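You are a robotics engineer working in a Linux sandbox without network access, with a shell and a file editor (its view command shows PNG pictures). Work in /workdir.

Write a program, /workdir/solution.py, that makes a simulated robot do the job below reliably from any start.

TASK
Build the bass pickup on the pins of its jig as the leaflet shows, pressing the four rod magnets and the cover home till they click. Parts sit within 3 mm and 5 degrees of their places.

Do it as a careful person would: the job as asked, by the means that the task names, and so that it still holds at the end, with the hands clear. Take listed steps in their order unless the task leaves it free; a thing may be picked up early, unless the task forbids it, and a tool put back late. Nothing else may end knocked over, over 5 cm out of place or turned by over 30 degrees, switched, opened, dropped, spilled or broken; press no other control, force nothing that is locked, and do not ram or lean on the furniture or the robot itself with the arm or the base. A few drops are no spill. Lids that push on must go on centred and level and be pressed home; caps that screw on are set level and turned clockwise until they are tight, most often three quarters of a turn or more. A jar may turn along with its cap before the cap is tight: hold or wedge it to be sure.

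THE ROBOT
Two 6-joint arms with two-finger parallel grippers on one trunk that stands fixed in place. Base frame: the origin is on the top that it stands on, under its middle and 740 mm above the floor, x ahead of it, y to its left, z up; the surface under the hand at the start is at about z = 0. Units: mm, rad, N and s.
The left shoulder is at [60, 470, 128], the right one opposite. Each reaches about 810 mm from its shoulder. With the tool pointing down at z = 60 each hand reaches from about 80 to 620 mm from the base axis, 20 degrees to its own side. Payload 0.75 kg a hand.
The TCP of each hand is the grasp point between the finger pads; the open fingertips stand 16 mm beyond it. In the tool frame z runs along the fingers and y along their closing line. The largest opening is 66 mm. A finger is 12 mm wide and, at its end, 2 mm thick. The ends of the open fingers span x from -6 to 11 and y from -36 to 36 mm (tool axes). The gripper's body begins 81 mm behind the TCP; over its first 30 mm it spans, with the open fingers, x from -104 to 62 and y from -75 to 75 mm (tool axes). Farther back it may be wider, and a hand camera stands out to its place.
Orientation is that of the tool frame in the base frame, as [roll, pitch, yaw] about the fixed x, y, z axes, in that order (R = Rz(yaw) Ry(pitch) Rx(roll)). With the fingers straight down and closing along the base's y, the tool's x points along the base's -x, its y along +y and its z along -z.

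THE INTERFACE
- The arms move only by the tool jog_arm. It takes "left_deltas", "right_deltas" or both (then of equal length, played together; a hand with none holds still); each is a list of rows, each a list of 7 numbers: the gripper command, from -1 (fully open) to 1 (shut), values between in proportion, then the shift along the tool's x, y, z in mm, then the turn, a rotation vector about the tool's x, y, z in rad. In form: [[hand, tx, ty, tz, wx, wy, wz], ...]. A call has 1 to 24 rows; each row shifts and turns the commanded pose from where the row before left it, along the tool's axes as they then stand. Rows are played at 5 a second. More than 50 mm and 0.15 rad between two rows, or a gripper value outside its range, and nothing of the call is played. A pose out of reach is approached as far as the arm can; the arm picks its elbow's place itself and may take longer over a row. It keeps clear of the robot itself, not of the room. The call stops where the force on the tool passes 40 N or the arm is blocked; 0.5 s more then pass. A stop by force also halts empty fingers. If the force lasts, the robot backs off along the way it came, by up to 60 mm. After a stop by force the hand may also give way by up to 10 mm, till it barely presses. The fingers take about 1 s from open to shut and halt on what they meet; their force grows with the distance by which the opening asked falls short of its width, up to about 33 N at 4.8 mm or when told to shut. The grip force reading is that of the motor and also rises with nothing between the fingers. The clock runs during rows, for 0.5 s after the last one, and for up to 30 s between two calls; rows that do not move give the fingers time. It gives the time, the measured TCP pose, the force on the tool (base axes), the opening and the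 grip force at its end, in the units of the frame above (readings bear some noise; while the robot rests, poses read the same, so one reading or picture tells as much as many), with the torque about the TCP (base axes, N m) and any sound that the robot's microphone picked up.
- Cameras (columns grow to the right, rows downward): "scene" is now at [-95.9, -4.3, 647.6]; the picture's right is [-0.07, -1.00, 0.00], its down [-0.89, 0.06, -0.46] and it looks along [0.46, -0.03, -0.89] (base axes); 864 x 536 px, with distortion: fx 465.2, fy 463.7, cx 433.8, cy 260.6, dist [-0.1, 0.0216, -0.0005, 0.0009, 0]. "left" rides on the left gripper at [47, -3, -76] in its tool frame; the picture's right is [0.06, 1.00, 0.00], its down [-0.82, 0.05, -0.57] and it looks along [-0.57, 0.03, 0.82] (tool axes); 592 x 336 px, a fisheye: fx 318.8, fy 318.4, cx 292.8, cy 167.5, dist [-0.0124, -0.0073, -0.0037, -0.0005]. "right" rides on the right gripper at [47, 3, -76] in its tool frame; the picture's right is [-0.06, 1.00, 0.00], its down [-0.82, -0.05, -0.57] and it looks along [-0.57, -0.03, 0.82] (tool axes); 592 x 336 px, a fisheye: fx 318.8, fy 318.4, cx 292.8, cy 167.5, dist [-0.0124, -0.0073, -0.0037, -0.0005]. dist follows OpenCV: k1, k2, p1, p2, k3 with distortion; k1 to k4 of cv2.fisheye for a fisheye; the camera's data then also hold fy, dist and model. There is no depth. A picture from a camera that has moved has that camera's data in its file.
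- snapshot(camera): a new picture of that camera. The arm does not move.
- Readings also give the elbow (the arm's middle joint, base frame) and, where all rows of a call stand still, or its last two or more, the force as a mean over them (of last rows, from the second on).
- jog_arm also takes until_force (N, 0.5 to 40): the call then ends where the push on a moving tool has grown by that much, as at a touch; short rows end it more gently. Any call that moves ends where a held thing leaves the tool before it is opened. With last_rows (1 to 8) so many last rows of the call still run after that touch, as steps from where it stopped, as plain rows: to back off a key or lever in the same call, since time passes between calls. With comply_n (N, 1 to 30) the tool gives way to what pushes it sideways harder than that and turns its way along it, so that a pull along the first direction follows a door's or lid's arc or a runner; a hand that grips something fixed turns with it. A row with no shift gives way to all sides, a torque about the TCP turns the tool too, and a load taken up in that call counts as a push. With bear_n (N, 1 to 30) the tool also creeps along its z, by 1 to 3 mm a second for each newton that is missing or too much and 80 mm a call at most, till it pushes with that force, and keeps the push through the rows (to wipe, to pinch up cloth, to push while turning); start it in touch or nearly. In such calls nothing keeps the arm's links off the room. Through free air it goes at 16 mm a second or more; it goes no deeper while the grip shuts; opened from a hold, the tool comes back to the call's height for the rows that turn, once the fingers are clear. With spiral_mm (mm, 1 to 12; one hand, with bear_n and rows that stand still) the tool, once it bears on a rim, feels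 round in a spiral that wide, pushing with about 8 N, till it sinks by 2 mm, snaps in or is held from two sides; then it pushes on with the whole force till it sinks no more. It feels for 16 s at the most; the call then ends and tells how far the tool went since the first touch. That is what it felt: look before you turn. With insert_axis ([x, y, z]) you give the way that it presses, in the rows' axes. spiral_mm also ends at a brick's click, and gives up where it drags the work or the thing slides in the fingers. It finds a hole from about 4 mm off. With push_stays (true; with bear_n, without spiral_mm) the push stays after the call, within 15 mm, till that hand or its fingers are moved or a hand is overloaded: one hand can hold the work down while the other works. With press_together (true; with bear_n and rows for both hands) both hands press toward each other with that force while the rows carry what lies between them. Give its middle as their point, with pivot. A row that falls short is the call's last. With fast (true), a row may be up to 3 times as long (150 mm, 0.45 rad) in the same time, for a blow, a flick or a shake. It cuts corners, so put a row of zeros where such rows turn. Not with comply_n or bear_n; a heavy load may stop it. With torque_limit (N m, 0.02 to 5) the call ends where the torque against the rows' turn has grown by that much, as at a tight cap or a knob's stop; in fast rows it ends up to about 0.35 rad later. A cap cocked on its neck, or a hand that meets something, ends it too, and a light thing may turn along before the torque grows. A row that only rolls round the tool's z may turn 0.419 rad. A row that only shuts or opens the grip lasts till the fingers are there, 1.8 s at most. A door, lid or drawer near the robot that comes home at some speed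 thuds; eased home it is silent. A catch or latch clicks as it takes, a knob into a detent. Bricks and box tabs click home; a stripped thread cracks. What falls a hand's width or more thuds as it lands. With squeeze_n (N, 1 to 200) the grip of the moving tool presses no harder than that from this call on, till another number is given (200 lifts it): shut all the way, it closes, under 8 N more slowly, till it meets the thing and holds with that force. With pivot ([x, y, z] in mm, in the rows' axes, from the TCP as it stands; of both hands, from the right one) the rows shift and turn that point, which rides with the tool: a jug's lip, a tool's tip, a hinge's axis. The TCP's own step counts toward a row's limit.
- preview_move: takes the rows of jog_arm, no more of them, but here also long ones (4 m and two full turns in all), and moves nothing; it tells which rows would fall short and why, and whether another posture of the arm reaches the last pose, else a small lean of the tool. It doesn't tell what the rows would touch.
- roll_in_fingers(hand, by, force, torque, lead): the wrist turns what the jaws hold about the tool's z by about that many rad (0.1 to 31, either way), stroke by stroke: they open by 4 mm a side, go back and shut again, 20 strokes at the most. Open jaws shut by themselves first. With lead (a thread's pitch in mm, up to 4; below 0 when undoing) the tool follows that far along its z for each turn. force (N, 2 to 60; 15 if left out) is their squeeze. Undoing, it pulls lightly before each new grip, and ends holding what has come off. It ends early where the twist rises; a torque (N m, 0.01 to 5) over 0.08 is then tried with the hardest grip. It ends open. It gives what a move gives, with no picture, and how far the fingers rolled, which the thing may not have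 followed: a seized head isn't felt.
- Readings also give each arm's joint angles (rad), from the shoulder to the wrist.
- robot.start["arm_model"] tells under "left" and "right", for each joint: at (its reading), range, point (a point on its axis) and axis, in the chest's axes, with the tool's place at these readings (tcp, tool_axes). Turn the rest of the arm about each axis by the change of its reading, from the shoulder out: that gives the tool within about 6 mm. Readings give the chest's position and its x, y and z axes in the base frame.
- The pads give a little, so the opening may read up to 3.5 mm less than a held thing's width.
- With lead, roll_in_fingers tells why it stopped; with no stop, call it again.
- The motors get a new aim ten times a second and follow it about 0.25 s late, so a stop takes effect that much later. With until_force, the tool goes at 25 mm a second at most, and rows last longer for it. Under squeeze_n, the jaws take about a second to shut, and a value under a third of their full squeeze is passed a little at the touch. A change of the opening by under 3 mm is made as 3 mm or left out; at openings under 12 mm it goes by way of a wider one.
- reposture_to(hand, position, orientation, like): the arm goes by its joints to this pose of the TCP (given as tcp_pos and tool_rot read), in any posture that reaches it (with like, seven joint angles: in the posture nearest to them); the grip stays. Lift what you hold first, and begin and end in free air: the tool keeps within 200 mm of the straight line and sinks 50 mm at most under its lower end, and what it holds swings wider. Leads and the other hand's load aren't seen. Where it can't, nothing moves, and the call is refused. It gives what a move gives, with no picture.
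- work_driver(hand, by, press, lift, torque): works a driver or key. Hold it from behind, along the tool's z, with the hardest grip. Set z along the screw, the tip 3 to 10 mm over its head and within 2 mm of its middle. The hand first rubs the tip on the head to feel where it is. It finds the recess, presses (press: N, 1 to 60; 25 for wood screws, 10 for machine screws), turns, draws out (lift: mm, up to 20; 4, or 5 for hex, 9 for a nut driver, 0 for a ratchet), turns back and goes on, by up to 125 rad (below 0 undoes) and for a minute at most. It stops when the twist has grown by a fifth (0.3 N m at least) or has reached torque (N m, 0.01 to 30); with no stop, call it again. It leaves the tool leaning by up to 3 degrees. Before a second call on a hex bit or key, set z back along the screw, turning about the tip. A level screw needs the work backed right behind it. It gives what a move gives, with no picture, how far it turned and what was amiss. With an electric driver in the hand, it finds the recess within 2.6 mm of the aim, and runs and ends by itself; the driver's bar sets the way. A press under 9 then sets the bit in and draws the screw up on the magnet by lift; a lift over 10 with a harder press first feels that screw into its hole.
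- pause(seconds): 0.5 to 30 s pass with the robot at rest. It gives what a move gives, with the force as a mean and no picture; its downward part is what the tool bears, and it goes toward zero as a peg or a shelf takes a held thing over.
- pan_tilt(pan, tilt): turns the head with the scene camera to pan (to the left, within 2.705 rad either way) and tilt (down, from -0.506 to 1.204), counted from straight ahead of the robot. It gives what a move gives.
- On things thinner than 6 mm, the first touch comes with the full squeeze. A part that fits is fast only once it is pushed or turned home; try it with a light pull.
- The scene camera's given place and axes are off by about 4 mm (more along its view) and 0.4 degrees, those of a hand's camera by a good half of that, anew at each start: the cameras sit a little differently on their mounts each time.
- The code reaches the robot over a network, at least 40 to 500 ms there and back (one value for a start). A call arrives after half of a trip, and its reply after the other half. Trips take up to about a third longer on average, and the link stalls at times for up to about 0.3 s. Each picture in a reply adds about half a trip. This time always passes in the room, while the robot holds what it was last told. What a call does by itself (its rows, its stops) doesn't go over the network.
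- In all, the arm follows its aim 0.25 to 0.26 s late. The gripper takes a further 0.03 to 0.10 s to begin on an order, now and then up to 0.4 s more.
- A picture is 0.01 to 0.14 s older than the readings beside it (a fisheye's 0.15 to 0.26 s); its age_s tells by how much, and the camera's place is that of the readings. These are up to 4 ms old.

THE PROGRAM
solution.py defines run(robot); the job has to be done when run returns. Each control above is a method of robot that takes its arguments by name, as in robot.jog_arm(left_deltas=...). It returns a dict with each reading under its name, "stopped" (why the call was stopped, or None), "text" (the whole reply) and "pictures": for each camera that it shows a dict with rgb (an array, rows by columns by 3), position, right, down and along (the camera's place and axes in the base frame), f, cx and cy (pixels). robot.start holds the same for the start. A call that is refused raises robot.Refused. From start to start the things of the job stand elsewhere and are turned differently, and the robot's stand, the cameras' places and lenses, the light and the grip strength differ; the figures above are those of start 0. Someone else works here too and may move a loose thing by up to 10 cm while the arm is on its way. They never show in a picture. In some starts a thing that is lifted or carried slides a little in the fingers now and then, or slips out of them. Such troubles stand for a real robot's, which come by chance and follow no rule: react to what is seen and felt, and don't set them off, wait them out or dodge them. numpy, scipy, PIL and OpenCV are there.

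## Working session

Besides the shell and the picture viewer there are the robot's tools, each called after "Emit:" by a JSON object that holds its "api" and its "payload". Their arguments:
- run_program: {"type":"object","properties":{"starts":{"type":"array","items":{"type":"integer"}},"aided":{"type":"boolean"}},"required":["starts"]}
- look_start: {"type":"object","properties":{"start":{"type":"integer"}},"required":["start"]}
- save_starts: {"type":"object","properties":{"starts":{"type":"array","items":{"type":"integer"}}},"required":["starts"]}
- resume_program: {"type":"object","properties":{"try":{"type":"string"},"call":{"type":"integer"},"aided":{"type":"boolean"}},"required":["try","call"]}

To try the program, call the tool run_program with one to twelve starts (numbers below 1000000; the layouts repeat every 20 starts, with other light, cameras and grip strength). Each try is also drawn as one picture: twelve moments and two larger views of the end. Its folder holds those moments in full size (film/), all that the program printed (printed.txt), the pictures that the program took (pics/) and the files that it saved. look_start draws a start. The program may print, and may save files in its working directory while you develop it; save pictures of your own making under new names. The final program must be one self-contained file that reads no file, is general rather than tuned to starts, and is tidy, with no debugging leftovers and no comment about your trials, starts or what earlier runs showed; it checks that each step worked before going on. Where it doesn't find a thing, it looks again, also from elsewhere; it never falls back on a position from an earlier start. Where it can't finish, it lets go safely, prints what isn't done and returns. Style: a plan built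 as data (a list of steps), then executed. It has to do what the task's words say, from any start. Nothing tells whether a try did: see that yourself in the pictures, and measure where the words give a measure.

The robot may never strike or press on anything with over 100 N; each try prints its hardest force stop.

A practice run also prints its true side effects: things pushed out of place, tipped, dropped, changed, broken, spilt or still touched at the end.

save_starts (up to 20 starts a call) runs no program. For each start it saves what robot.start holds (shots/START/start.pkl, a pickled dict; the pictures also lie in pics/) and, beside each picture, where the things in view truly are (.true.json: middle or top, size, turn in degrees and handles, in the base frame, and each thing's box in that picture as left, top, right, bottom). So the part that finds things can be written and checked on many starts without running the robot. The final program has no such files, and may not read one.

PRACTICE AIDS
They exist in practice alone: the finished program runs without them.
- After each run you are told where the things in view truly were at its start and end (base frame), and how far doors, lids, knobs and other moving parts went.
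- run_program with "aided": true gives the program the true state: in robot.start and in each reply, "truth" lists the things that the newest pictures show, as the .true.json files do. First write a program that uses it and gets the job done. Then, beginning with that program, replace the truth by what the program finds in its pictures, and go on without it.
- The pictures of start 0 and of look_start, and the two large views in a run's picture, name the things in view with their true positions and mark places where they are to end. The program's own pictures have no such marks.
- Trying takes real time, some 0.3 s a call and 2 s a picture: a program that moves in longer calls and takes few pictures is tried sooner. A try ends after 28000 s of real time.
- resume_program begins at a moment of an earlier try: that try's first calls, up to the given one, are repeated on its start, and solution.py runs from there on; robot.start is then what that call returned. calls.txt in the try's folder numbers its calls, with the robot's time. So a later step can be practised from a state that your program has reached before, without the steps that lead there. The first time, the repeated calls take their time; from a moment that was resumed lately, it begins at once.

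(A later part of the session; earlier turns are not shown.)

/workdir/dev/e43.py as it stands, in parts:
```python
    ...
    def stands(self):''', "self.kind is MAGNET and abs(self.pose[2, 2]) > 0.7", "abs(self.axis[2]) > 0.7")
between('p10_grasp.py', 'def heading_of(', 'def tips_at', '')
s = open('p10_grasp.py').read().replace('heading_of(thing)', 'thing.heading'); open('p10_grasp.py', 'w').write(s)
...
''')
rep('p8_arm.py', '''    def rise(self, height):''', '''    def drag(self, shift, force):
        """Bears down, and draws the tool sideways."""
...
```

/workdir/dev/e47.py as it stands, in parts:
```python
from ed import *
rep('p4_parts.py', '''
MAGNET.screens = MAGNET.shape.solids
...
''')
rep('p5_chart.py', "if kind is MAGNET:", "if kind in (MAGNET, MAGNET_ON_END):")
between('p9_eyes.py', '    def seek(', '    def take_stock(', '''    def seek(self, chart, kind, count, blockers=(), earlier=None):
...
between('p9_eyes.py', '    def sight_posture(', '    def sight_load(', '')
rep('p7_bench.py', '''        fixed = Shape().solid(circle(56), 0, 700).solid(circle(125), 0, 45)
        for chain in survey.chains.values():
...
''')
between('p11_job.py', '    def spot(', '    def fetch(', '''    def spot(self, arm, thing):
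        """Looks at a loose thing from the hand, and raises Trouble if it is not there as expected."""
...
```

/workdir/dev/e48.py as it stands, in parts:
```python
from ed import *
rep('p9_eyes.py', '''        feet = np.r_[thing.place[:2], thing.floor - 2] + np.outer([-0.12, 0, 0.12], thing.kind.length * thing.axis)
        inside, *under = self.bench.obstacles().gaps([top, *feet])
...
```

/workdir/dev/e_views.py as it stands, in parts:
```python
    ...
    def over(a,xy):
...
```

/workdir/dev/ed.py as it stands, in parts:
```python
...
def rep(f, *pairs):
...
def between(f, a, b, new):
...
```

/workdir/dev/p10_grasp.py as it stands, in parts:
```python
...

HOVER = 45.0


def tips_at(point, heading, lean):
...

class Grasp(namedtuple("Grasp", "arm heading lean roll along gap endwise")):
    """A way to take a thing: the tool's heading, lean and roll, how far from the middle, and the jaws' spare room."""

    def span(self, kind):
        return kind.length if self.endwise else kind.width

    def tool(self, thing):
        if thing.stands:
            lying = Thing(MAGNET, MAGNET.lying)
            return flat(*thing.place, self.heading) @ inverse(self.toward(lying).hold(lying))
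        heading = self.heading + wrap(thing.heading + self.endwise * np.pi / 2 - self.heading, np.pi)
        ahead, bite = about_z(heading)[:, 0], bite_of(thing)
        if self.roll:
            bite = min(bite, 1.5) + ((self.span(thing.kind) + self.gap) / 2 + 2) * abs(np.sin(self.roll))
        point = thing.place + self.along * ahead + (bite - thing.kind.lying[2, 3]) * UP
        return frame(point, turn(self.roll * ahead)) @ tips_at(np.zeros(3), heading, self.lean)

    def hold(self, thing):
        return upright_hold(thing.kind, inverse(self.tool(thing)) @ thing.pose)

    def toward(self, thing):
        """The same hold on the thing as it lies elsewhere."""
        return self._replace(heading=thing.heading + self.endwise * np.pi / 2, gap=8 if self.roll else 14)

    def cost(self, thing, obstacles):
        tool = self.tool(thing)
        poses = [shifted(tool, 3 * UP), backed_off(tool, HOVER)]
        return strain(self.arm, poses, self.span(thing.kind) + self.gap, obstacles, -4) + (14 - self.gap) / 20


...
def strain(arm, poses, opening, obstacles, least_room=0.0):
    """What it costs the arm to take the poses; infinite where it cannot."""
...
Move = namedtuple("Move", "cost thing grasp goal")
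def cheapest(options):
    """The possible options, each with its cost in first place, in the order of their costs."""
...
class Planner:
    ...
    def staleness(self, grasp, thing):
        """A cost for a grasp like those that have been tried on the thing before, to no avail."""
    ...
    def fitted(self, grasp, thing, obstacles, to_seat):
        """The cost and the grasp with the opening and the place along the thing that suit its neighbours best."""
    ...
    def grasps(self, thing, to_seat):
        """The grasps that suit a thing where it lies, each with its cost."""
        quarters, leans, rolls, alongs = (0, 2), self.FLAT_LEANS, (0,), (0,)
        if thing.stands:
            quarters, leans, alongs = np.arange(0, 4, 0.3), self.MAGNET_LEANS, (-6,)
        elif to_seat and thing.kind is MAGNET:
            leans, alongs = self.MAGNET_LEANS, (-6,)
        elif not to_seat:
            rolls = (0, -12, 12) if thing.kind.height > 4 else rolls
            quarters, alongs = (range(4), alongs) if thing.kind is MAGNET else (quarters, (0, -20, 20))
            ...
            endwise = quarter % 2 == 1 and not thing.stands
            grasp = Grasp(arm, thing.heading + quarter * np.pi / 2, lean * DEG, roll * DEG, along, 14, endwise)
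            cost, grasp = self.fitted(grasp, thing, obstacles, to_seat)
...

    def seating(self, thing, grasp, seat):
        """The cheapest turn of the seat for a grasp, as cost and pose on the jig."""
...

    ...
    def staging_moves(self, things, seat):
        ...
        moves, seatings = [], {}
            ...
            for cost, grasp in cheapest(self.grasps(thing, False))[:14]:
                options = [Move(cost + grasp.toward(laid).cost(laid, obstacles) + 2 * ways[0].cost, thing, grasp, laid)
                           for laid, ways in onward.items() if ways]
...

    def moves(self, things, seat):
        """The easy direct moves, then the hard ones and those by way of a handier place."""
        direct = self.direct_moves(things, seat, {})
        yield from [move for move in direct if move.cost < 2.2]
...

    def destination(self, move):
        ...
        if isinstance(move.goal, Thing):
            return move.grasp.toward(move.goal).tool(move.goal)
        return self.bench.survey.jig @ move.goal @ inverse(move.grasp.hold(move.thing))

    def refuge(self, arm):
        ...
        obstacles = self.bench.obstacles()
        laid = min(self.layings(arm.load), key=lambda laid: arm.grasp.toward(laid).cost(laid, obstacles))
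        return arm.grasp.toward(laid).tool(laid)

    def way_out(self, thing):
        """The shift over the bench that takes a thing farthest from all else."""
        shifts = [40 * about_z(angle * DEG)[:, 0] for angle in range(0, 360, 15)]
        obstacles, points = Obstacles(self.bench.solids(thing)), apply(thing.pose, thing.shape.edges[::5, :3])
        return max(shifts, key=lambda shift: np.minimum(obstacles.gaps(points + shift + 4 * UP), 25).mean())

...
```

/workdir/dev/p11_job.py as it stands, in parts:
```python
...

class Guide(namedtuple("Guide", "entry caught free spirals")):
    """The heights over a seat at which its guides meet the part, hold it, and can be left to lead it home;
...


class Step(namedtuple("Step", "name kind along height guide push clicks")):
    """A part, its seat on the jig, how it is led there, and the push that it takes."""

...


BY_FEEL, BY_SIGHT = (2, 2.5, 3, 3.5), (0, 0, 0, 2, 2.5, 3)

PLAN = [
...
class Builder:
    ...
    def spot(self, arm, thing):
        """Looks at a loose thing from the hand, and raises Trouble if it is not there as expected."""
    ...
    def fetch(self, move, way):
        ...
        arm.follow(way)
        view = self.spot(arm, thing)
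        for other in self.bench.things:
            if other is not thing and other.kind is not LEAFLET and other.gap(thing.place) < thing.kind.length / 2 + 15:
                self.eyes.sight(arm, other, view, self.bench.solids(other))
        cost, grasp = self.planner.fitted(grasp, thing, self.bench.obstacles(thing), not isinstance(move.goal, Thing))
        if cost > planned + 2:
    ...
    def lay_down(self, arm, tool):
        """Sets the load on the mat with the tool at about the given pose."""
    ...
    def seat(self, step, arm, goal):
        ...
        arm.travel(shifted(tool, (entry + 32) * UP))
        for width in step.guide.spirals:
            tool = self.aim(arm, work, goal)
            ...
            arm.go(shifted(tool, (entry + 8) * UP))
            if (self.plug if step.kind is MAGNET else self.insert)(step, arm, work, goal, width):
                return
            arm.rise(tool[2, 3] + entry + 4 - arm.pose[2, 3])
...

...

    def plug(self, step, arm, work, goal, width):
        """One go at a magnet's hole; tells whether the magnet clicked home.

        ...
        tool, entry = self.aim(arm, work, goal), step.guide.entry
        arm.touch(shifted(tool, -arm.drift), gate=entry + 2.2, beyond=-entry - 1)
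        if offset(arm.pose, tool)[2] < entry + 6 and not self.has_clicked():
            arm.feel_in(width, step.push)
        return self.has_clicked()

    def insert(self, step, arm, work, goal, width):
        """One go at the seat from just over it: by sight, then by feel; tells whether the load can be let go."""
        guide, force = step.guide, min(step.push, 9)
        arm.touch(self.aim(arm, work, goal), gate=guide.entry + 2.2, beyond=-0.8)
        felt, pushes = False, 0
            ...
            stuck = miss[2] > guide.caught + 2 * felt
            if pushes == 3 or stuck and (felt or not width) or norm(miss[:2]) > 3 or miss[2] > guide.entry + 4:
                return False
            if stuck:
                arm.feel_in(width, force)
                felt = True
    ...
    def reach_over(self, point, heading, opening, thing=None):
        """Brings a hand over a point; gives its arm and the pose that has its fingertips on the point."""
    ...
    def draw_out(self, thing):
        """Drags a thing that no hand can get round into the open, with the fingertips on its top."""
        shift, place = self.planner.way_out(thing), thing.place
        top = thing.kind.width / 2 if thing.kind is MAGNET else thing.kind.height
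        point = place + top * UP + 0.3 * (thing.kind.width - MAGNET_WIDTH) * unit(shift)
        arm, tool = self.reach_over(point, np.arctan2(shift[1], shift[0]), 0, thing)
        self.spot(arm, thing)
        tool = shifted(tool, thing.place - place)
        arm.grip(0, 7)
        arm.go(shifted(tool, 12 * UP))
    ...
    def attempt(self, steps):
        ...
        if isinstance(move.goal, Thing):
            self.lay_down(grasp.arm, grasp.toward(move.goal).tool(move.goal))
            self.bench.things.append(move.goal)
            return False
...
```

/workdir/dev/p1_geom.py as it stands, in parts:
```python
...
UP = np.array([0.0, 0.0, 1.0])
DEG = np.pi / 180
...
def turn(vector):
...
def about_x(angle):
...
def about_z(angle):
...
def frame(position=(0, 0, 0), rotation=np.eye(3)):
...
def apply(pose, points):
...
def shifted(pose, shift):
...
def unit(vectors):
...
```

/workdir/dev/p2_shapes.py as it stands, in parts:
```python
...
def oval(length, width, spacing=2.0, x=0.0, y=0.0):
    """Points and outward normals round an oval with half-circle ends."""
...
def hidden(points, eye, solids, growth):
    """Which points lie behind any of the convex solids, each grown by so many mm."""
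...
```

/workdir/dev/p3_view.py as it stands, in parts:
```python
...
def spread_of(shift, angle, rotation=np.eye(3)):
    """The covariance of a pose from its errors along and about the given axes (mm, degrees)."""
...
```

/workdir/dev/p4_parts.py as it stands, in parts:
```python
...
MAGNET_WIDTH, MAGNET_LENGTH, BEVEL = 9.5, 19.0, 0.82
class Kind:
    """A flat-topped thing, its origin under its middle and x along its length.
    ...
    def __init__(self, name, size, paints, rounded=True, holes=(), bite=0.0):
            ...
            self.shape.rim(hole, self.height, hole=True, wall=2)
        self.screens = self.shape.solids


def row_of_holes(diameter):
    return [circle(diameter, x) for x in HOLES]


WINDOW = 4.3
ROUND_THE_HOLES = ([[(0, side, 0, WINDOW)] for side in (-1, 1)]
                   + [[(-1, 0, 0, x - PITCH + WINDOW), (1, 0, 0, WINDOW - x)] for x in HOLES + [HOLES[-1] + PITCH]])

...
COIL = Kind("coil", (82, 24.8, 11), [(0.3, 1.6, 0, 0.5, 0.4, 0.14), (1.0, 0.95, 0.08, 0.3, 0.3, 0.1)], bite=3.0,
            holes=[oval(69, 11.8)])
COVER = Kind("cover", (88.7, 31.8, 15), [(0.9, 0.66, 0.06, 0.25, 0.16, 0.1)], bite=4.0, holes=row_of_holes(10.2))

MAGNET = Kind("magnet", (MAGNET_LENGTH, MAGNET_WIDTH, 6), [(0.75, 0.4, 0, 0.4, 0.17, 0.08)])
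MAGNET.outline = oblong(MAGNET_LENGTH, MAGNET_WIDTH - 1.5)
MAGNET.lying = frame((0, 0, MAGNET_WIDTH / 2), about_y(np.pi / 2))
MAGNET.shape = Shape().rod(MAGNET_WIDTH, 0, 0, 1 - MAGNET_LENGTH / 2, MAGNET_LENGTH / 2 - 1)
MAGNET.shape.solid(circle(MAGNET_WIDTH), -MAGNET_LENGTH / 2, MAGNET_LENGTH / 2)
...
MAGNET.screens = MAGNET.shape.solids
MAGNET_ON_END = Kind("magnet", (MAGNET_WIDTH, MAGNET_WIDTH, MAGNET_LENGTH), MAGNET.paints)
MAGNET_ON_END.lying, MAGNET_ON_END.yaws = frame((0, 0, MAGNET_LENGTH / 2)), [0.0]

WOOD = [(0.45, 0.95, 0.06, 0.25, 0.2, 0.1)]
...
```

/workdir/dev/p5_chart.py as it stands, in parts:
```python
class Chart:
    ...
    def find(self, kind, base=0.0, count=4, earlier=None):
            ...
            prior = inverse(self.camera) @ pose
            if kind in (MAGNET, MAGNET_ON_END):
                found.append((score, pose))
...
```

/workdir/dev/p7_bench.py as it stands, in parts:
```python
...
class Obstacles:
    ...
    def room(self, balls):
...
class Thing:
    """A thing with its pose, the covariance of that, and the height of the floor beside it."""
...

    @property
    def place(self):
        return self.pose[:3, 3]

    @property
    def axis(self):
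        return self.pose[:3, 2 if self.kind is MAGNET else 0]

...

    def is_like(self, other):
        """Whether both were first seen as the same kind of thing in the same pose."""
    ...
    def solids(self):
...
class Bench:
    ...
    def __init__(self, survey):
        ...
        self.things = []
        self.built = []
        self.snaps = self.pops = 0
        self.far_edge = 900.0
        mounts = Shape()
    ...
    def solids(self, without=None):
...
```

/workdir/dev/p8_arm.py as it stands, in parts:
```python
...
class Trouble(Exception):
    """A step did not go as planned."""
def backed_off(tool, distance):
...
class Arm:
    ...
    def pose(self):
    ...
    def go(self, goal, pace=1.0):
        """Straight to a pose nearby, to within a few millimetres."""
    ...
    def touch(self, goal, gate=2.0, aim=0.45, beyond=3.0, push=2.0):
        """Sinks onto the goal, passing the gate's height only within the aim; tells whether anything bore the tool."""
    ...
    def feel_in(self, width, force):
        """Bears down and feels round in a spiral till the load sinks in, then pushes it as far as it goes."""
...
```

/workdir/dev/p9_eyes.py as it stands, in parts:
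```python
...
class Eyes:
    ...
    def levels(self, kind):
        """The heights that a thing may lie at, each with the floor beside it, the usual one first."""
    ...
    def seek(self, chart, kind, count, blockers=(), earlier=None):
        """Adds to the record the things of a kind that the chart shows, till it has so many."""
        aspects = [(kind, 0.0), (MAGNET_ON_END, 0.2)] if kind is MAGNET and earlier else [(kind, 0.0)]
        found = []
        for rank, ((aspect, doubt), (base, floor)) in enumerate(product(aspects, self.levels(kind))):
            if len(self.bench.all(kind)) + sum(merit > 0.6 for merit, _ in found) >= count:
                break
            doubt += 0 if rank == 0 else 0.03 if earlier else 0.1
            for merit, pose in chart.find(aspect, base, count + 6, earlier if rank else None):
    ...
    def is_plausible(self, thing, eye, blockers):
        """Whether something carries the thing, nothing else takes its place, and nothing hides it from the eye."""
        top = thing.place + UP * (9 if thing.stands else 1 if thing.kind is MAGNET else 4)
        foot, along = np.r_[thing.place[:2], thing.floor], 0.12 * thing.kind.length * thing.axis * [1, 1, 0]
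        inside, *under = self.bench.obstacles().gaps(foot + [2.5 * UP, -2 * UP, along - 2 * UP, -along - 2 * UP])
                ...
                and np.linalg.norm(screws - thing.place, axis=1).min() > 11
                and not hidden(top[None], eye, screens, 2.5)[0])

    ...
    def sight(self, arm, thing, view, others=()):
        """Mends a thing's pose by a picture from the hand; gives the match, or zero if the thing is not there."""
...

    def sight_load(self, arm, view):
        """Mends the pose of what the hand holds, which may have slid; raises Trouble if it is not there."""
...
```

View /workdir/v/a.png

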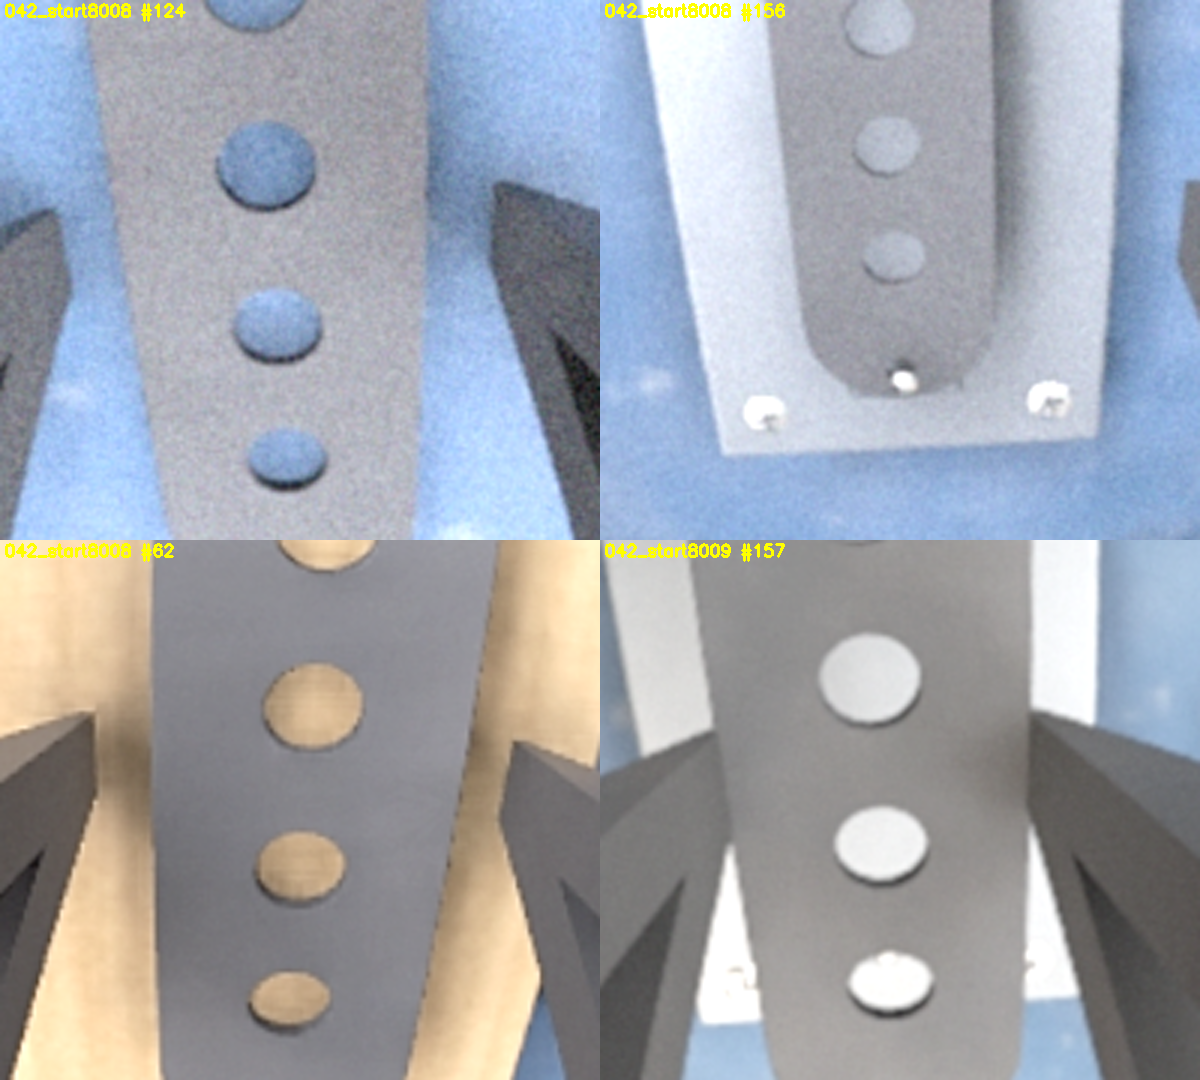

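```bash
cd /workdir/dev; mkdir -p old/v48; cp p[0-9]*_*.py devtail.py old/v48/; cat > e49.py <<'EOF'
from ed import *
# goes with offsets
between('p8_arm.py', '''    @property
    def drift(self):''', '''    @property
    def opening(self):''', '''    @property
    def outward(self):
        return unit((self.read[:3, 3] - self.chain.shoulder) * [1, 1, 0])

''')
between('p11_job.py', 'class Guide(', 'class Step(', '''class Go(namedtuple("Go", "out aside spiral")):
    """One go at a seat: how far the aim is off it, and the width of the spiral in which it is felt for, if it is.

    The usual aim is a little short, as a tool that begins to bear down strays away from the shoulder."""

    def aim(self, arm, tool):
        return shifted(tool, self.out * arm.outward + self.aside * np.cross(UP, arm.outward))


class Guide(namedtuple("Guide", "entry caught free goes")):
    """The heights over a seat at which its guides meet the part, hold it, and can be left to lead it home."""


''')
rep('p11_job.py', '''BY_FEEL, BY_SIGHT = (2, 2.5, 3, 3.5), (0, 0, 0, 2, 2.5, 3)
''', '''BY_FEEL = [Go(-0.6, 0, spiral) for spiral in (2, 2.5, 3, 3.5)]
BY_SIGHT = [Go(out, aside, 0) for out, aside in ((-0.5, 0), (-0.5, 0), (-0.6, -0.6), (-0.6, 0.6), (-1.3, 0), (0.2, 0),
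                                                 (-1.2, -1), (-1.2, 1), (-0.5, 0))] + BY_FEEL[:2]
''', "for width in step.guide.spirals:", "for go in step.guide.goes:", "(step, arm, work, goal, width):\n                return", "(step, arm, work, goal, go):\n                return",
"def plug(self, step, arm, work, goal, width):", "def plug(self, step, arm, work, goal, go):",
"arm.touch(shifted(tool, -arm.drift), gate", "arm.touch(go.aim(arm, tool), gate", "arm.feel_in(width, step.push)", "arm.feel_in(go.spiral, step.push)",
"def insert(self, step, arm, work, goal, width):", "def insert(self, step, arm, work, goal, go):",
"arm.touch(self.aim(arm, work, goal), gate=guide", "arm.touch(go.aim(arm, self.aim(arm, work, goal)), gate=guide",
"(felt or not width)", "(felt or not go.spiral)", "arm.feel_in(width, force)", "arm.feel_in(go.spiral, force)")

# tumbled parts
rep('p4_parts.py', '''        self.screens = self.shape.solids

''', '''        self.screens = self.shape.solids
        self.tumbled, self.doubt = [], 0.0

    def may_tumble(self, size, lying, doubt=0.0):
        """Adds a way in which a fall may leave the thing: its size as it then is, and its pose."""
        aspect = Kind(self.name, size, self.paints)
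        aspect.shape, aspect.lying, aspect.doubt = self.shape, lying, doubt
        self.tumbled.append(aspect)

''', '''MAGNET_ON_END = Kind("magnet", (MAGNET_WIDTH, MAGNET_WIDTH, MAGNET_LENGTH), MAGNET.paints)
MAGNET_ON_END.lying, MAGNET_ON_END.yaws = frame((0, 0, MAGNET_LENGTH / 2)), [0.0]
''', '''MAGNET.may_tumble((MAGNET_WIDTH, MAGNET_WIDTH, MAGNET_LENGTH), frame((0, 0, MAGNET_LENGTH / 2)), 0.2)
''', '''holes=row_of_holes(10.2))
''', '''holes=row_of_holes(10.2))
UPTURNED_COVER = Kind("cover", (88.7, 31.8, 15), COVER.paints, holes=[oval(85.1, 28.2)])
for thick in (COIL, COVER):
    thick.may_tumble((thick.length - 8, thick.height, thick.width),
                     frame((0, thick.height / 2, thick.width / 2), about_x(np.pi / 2)))
''')
rep('p5_chart.py', "if kind in (MAGNET, MAGNET_ON_END):", "if kind.shape is MAGNET.shape:")
rep('p9_eyes.py', '''        aspects = [(kind, 0.0), (MAGNET_ON_END, 0.2)] if kind is MAGNET and earlier else [(kind, 0.0)]
        found = []
        for rank, ((aspect, doubt), (base, floor)) in enumerate(product(aspects, self.levels(kind))):
''', '''        aspects, found = [kind] + (kind.tumbled if earlier else []), []
        for rank, (aspect, (base, floor)) in enumerate(product(aspects, self.levels(kind))):
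''', "doubt += 0 if rank == 0 else 0.03 if earlier else 0.1", "doubt = aspect.doubt + (0 if rank == 0 else 0.03 if earlier else 0.1)",
'''    def sight_load(''', '''    def sight_upturned(self, arm, cover, view):
        """Whether the cover is seen with its hollow side up."""
        rivals = [Thing(kind, cover.pose, spread_of(1, 1)) for kind in (COVER, UPTURNED_COVER)]
        right, wrong = (self.sight(arm, rival, view, self.bench.solids(cover)) for rival in rivals)
        return wrong > right

    def sight_load(''')
rep('p7_bench.py', '''    def is_like(self, other):''', '''    @property
    def on_edge(self):
        return self.kind is not MAGNET and abs(self.pose[2, 2]) < 0.4

    def is_like(self, other):''', '''        self.built = []
''', '''        self.built = []
        self.upturned = set()
''')
rep('p10_grasp.py', '''HOVER = 45.0
''', '''HOVER = 45.0
TOPPLE = 115 * DEG
''', '''"arm heading lean roll along gap endwise")):
    """A way to take a thing: the tool's heading, lean and roll, how far from the middle, and the jaws' spare room."""
''', '''"arm heading lean roll along gap endwise topples")):
    """A way to take a thing: the tool's heading, lean and roll, how far from the middle, the jaws' spare room,
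    whether they close on its ends, and whether it is taken in order to turn it over."""
''', '''    def cost(self, thing, obstacles):
        tool = self.tool(thing)
        poses = [shifted(tool, 3 * UP), backed_off(tool, HOVER)]
        return strain(self.arm, poses, self.span(thing.kind) + self.gap, obstacles, -4) + (14 - self.gap) / 20
''', '''    def release(self, laid):
        """The tool's pose for letting the thing go as laid; or, to turn it, on one end and about to topple there."""
        tool = self.toward(laid).tool(laid)
        if not self.topples:
            return tool
        way = -np.sign(self.lean) * laid.axis
        end = laid.place + way * laid.kind.length / 2 + laid.kind.height * UP
        return frame(laid.place - way * laid.kind.length / 2, turn(TOPPLE * np.cross(UP, way))) @ shifted(tool, -end)

    def cost_at(self, tool, kind, obstacles):
        poses = [shifted(tool, 3 * UP), backed_off(tool, HOVER)]
        return strain(self.arm, poses, self.span(kind) + self.gap, obstacles, -4) + (14 - self.gap) / 20

    def cost(self, thing, obstacles):
        return self.cost_at(self.tool(thing), thing.kind, obstacles)

    def release_cost(self, laid, obstacles):
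        return self.toward(laid).cost_at(self.release(laid), laid.kind, obstacles)
''', '''        quarters, leans, rolls, alongs = (0, 2), self.FLAT_LEANS, (0,), (0,)
''', '''        if thing.on_edge or to_seat and thing.kind in self.bench.upturned:
            return
        quarters, leans, rolls, alongs = (0, 2), self.FLAT_LEANS, (0,), (0,)
''', "along, 14, endwise)", "along, 14, endwise, False)", '''    def seating(self, thing, grasp, seat):''', '''    def toppling_grasps(self, thing):
        """The grasps that lean so far as to stand the thing on its other end, each with its cost."""
        obstacles = self.bench.obstacles(thing)
        for arm, about, lean in product(self.arms, (0, np.pi), (-50, -45, 35, 42)):
            grasp = Grasp(arm, thing.heading + about, lean * DEG, 0, 24 * np.sign(lean), 14, False, True)
            cost, grasp = self.fitted(grasp, thing, obstacles, False)
            yield cost + self.staleness(grasp, thing), grasp

    def seating(self, thing, grasp, seat):''', '''cost + grasp.toward(laid).cost(laid, obstacles) + 2''', '''cost + grasp.release_cost(laid, obstacles) + 2''',
'''    def moves(self, things, seat):
        """The easy direct moves, then the hard ones and those by way of a handier place."""
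''', '''    def turning_moves(self, thing):
        """The ways to topple the thing onto its other face, then those to lay it where that can be done."""
        obstacles, layings = self.bench.obstacles(thing), self.layings(thing)
        for grasps in (self.toppling_grasps(thing), self.grasps(thing, False)):
            moves = []
            for cost, grasp in cheapest(grasps)[:8]:
                moves += cheapest(Move(cost + grasp.release_cost(laid, obstacles), thing, grasp, laid)
                                  for laid in layings if grasp.topples or cheapest(self.toppling_grasps(laid)))[:3]
            yield from cheapest(moves)

    def moves(self, things, seat):
        """The easy direct moves, then the hard ones and those by way of a handier place."""
        if things[0].kind in self.bench.upturned:
            yield from self.turning_moves(things[0])
            return
''', "return move.grasp.toward(move.goal).tool(move.goal)", "return move.grasp.release(move.goal)",
'''        laid = min(self.layings(arm.load), key=lambda laid: arm.grasp.toward(laid).cost(laid, obstacles))
        return arm.grasp.toward(laid).tool(laid)
''', '''        grasp = arm.grasp._replace(topples=False)
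        return grasp.release(min(self.layings(arm.load), key=lambda laid: grasp.release_cost(laid, obstacles)))
''', '''        """The shift over the bench that takes a thing farthest from all else."""
        shifts = [40 * about_z(angle * DEG)[:, 0] for angle in range(0, 360, 15)]
''', '''        """The shift over the bench that takes a thing farthest from all else, and tips it if it is on edge."""
        angles = (90, 270) if thing.on_edge else range(0, 360, 15)
        shifts = [40 * about_z(thing.heading + angle * DEG)[:, 0] for angle in angles]
''', "if thing.on_edge or to_seat and thing.kind in self.bench.upturned:", "if thing.on_edge:")
rep('p11_job.py', '''        view = self.spot(arm, thing)
''', '''        view = self.spot(arm, thing)
        if thing.kind is COVER and self.eyes.sight_upturned(arm, thing, view) != (COVER in self.bench.upturned):
            self.bench.upturned ^= {COVER}
            raise Trouble("the cover is the other way up")
''', '''        """Drags a thing that no hand can get round into the open, with the fingertips on its top."""
        shift, place = self.planner.way_out(thing), thing.place
        top = thing.kind.width / 2 if thing.kind is MAGNET else thing.kind.height
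        point = place + top * UP + 0.3 * (thing.kind.width - MAGNET_WIDTH) * unit(shift)
        arm, tool = self.reach_over(point, np.arctan2(shift[1], shift[0]), 0, thing)
        self.spot(arm, thing)
        tool = shifted(tool, thing.place - place)
''', '''        """Drags a thing that no hand can take flat into the open, with the fingertips on its top."""
        shift, top = self.planner.way_out(thing), thing.top
        arm, tool = self.reach_over(top, np.arctan2(shift[1], shift[0]), 0, thing)
        self.spot(arm, thing)
        tool = shifted(tool, thing.top - top)
''', '''            self.lay_down(grasp.arm, grasp.toward(move.goal).tool(move.goal))
''', '''            self.lay_down(grasp.arm, grasp.release(move.goal))
            if grasp.topples:
                self.bench.upturned.remove(step.kind)
''')
rep('p7_bench.py', '''    @property
    def axis(self):''', '''    @property
    def top(self):
        points = apply(self.pose, self.shape.edges[:, :3])
        return np.r_[(points.min(axis=0) + points.max(axis=0))[:2] / 2, points[:, 2].max()]

    @property
    def axis(self):''')
rep('p9_eyes.py', '''        top = thing.place + UP * (9 if thing.stands else 1 if thing.kind is MAGNET else 4)
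''', '', "hidden(top[None], eye, screens, 2.5)", "hidden(thing.top[None] + 2 * UP * (thing.kind is not MAGNET) - 3 * UP * (thing.kind is MAGNET and not thing.stands), eye, screens, 2.5)")
EOF
PYTHONPATH=. python3 e49.py; grep -n "hidden(thing.top" p9_eyes.py
```

```text
76:                and not hidden(thing.top[None] + 2 * UP * (thing.kind is not MAGNET) - 3 * UP * (thing.kind is MAGNET and not thing.stands), eye, screens, 2.5)[0])
```

```bash
cd /workdir/dev; wc -l p*.py devtail.py; cat mk.sh; cat p9_eyes.py
```

```text
   257 p10_grasp.py
   407 p11_job.py
   160 p1_geom.py
   118 p2_shapes.py
   148 p3_view.py
    86 p4_parts.py
    70 p5_chart.py
    80 p6_survey.py
   143 p7_bench.py
   344 p8_arm.py
   167 p9_eyes.py
    28 plot.py
   134 devtail.py
  2142 total
#!/bin/bash
cd /workdir/dev; cat $(ls p[0-9]*_*.py | sort -V | grep -v "${SKIP:-NONE}") "$@" devtail.py > ../solution.py; python3 -m py_compile ../solution.py


# ---------------------------------------------------------------- looking

def is_near(pose, seat, height=1.6, tilt=4 * DEG):
    """Whether a part is in line with its seat, and no higher and no more tilted than given."""
    miss = offset(pose, seat)
    return norm(miss[:2]) < 2.5 and -1.6 < miss[2] < height and norm(miss[3:5]) < tilt


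class Eyes:
    """Keeps the bench's record in step with what the cameras show."""

    HEAD_TURNS = [(0.0, 1.05), (-0.5, 1.0), (0.5, 1.0)]

    def __init__(self, robot, bench):
        self.robot, self.bench, self.survey = robot, bench, bench.survey
        self.head = None
        self.tidy_chart, self.strays = None, np.inf
        self.misses = []

    def scene_chart(self, head):
        """A chart of the scene camera's picture, brought in line with the survey."""
        if head != self.head:
            self.robot.pan_tilt(pan=head[0], tilt=head[1])
            self.head = head
        self.robot.pause(seconds=0.5)
        view = View(self.robot.snapshot(camera="scene")["pictures"]["scene"])
        view.pose = shifted(view.pose, (self.survey.jig - self.survey.first_jig)[:3, 3] * [1, 1, 0])
        return Chart(view, [(0, self.bench.far_edge), (-600, 600)])

    def find_jig(self):
        for head in self.HEAD_TURNS:
            chart = self.scene_chart(head)
            for merit, pose in chart.find(JIG)[:1]:
                if merit > 0.3:
                    self.bench.far_edge = chart.far_edge()
                    self.survey.first_jig = flat(*pose[:2, 3], 0, yaw_of(pose) % np.pi)
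                    return
        raise Trouble("the jig is not to be seen")

    def levels(self, kind):
        """The heights that a thing may lie at, each with the floor beside it, the usual one first."""
        if kind not in PARTS:
            return [(0, 0)]
        tops = 0, BOARD.height, JIG.height, COVER.height, BAR_TOP + 1, BAR_TOP + MAGNET_LENGTH
        others = [(top, top) for top in (tops[:-1] if kind is MAGNET else tops)]
        return [(RIB_TOP, BOARD.height)] + others if kind in (LONG_PLATE, SHORT_PLATE) else others

    def seek(self, chart, kind, count, blockers=(), earlier=None):
        """Adds to the record the things of a kind that the chart shows, till it has so many."""
        aspects, found = [kind] + (kind.tumbled if earlier else []), []
        for rank, (aspect, (base, floor)) in enumerate(product(aspects, self.levels(kind))):
            if len(self.bench.all(kind)) + sum(merit > 0.6 for merit, _ in found) >= count:
                break
            doubt = aspect.doubt + (0 if rank == 0 else 0.03 if earlier else 0.1)
            for merit, pose in chart.find(aspect, base, count + 6, earlier if rank else None):
                thing = Thing(kind, pose, spread_of([7, 7, 3], [7, 7, 10]) if rank else None, floor)
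                missed = sum(miss.stands == thing.stands and norm((miss.place - thing.place)[:2]) < 12
                             for miss in self.misses)
                if kind not in PARTS or self.is_plausible(thing, chart.camera[:3, 3], blockers):
                    found.append((merit - doubt - 0.1 * missed, thing))
        for merit, thing in sorted(found, key=lambda entry: -entry[0]):
            same = self.bench.all(kind)
            if merit > 0.35 and len(same) < count and all(norm(thing.place - other.place) > 13 for other in same):
                self.bench.things.append(thing)

    def is_plausible(self, thing, eye, blockers):
        """Whether something carries the thing, nothing else takes its place, and nothing hides it from the eye."""
        foot, along = np.r_[thing.place[:2], thing.floor], 0.12 * thing.kind.length * thing.axis * [1, 1, 0]
        inside, *under = self.bench.obstacles().gaps(foot + [2.5 * UP, -2 * UP, along - 2 * UP, -along - 2 * UP])
        screws = apply(self.survey.jig, [(x, y, JIG.height) for x, y in SCREWS])
        screens = self.bench.work().solids() + self.bench.shoulders + list(blockers)
        return ((thing.floor == 0 or min(under) < 3.5) and inside > 0
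                and np.linalg.norm(screws - thing.place, axis=1).min() > 11
                and not hidden(thing.top[None] + 2 * UP * (thing.kind is not MAGNET) - 3 * UP * (thing.kind is MAGNET and not thing.stands), eye, screens, 2.5)[0])

    def take_stock(self, chart, wanted):
        """Seeks the wanted things; parts that have strayed show against the last chart with fewer of them astray."""
        for kind, count in wanted.items():
            self.seek(chart, kind, count, earlier=self.tidy_chart)
        strays = sum(count - sum(thing.floor == self.levels(kind)[0][1] for thing in self.bench.all(kind))
                     for kind, count in wanted.items() if kind in PARTS)
        if strays <= self.strays:
            self.tidy_chart, self.strays = chart, strays

    def look_over(self, wanted, needed=None):
        """Finds the wanted numbers of things afresh, and turns the head too if the needed kind is lacking."""
        before, self.bench.things = self.bench.things, []
        for head in self.HEAD_TURNS:
            chart = self.scene_chart(head)
            if head == self.HEAD_TURNS[0]:
                self.take_stock(chart, wanted)
            else:
                for kind, count in wanted.items():
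                    self.seek(chart, kind, count)
            if needed is None or self.bench.all(needed):
                break
        for thing, old in product(self.bench.things, before):
            if thing.is_like(old):
                thing.pose = old.pose
        self.bench.things += [thing for thing in before if thing.kind not in PARTS and not self.bench.all(thing.kind)]

    def look_for(self, arm, kind):
        """Seeks one thing of a kind in a picture from the hand."""
        view = arm.look()
        chart = Chart(view, [(0, self.bench.far_edge), (-600, 600)])
        self.seek(chart, kind, 1, moved_solids(arm.blockers(), view.pose))

    def sight_jig(self, arm, least):
        """Adds a sighting of the jig to the survey, if its match is good enough."""
        view = arm.look()
        prior, rates = self.survey.expect(arm.hand, view.angles)
        spread = self.survey.doubt(rates)
        fit = view.locate(self.bench.work().shape, prior, spread, arm.blockers(), 4, 3)
        if fit.match > least:
            self.survey.add(arm.hand, view.angles, fit, prior, spread)
        return fit.match > least

    def sight(self, arm, thing, view, others=()):
        """Mends a thing's pose by a picture from the hand; gives the match, or zero if the thing is not there."""
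        axes = in_axes(view.pose[:3, :3])
        spread = axes @ (thing.spread + JITTER) @ axes.T
        blockers = arm.blockers() + moved_solids(others, inverse(view.pose))
        fit = view.locate(thing.shape, inverse(view.pose) @ thing.pose, spread, blockers, 3, 2)
        if fit.match < (0.27 if thing.kind is MAGNET else 0.42):
            return 0.0
        thing.pose = view.pose @ fit.pose
        thing.spread = axes.T @ np.linalg.inv(np.linalg.inv(spread) + fit.information) @ axes
        return fit.match

    def sight_upturned(self, arm, cover, view):
        """Whether the cover is seen with its hollow side up."""
        rivals = [Thing(kind, cover.pose, spread_of(1, 1)) for kind in (COVER, UPTURNED_COVER)]
        right, wrong = (self.sight(arm, rival, view, self.bench.solids(cover)) for rival in rivals)
        return wrong > right

    def sight_load(self, arm, view):
        """Mends the pose of what the hand holds, which may have slid; raises Trouble if it is not there."""
        if not arm.load:
            raise Trouble("the part has slipped out of the fingers")
        load, mount = arm.load, self.survey.mount(arm.hand)
        axes = in_axes(mount[:3, :3])
        fingers = moved_solids(finger_solids(load.kind.width + 2), inverse(mount)) if load.kind is not MAGNET else []
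        sliding = spread_of(0.8, [0.5, 4, 0.5]) if load.kind is MAGNET else spread_of([3, 1, 3], [0.5, 10, 0.5])
        sliding[:3, :3] += 12 * (np.outer(arm.last_down, arm.last_down) + np.outer(arm.down, arm.down))
        arm.last_down = arm.down
        still, slid = (view.locate(load.shape, inverse(mount) @ load.pose, axes @ spread @ axes.T, fingers, 3, 2)
                       for spread in (load.spread, sliding))
        fit = slid if slid.match > still.match + 0.07 else still
        if max(still.match, slid.match) < 0.25:
            raise Trouble(f"the {load.kind.name} is not seen in the hand")
        if fit.match > 0.38:
            load.pose, load.spread = mount @ fit.pose, spread_of(0.4, [0.4, 1.0, 0.4])

    def sight_seated(self, arm, kind, goal, entry):
        """The pose on the jig of a part that is seen in its seat, or over it up to the entry's height; or None."""
        view, work = arm.look(), self.bench.work()
        if not self.sight(arm, work, view, Thing(kind, work.pose @ goal).solids()):
            return None
        found = [(0.36, None)]
        for lift in (0.0, 0.6 * entry):
            part = Thing(kind, shifted(work.pose @ goal, lift * UP), spread_of([1.5, 1.5, 1 + lift / 3], 2 + lift / 3))
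            match = self.sight(arm, part, view, work.solids() if kind is MAGNET else ())
            found.append((match - 0.05 * bool(lift), inverse(work.pose) @ part.pose))
        pose = max(found, key=lambda option: option[0])[1]
        return pose if pose is not None and is_near(pose, goal, entry + 1.5, 12 * DEG) else None
```

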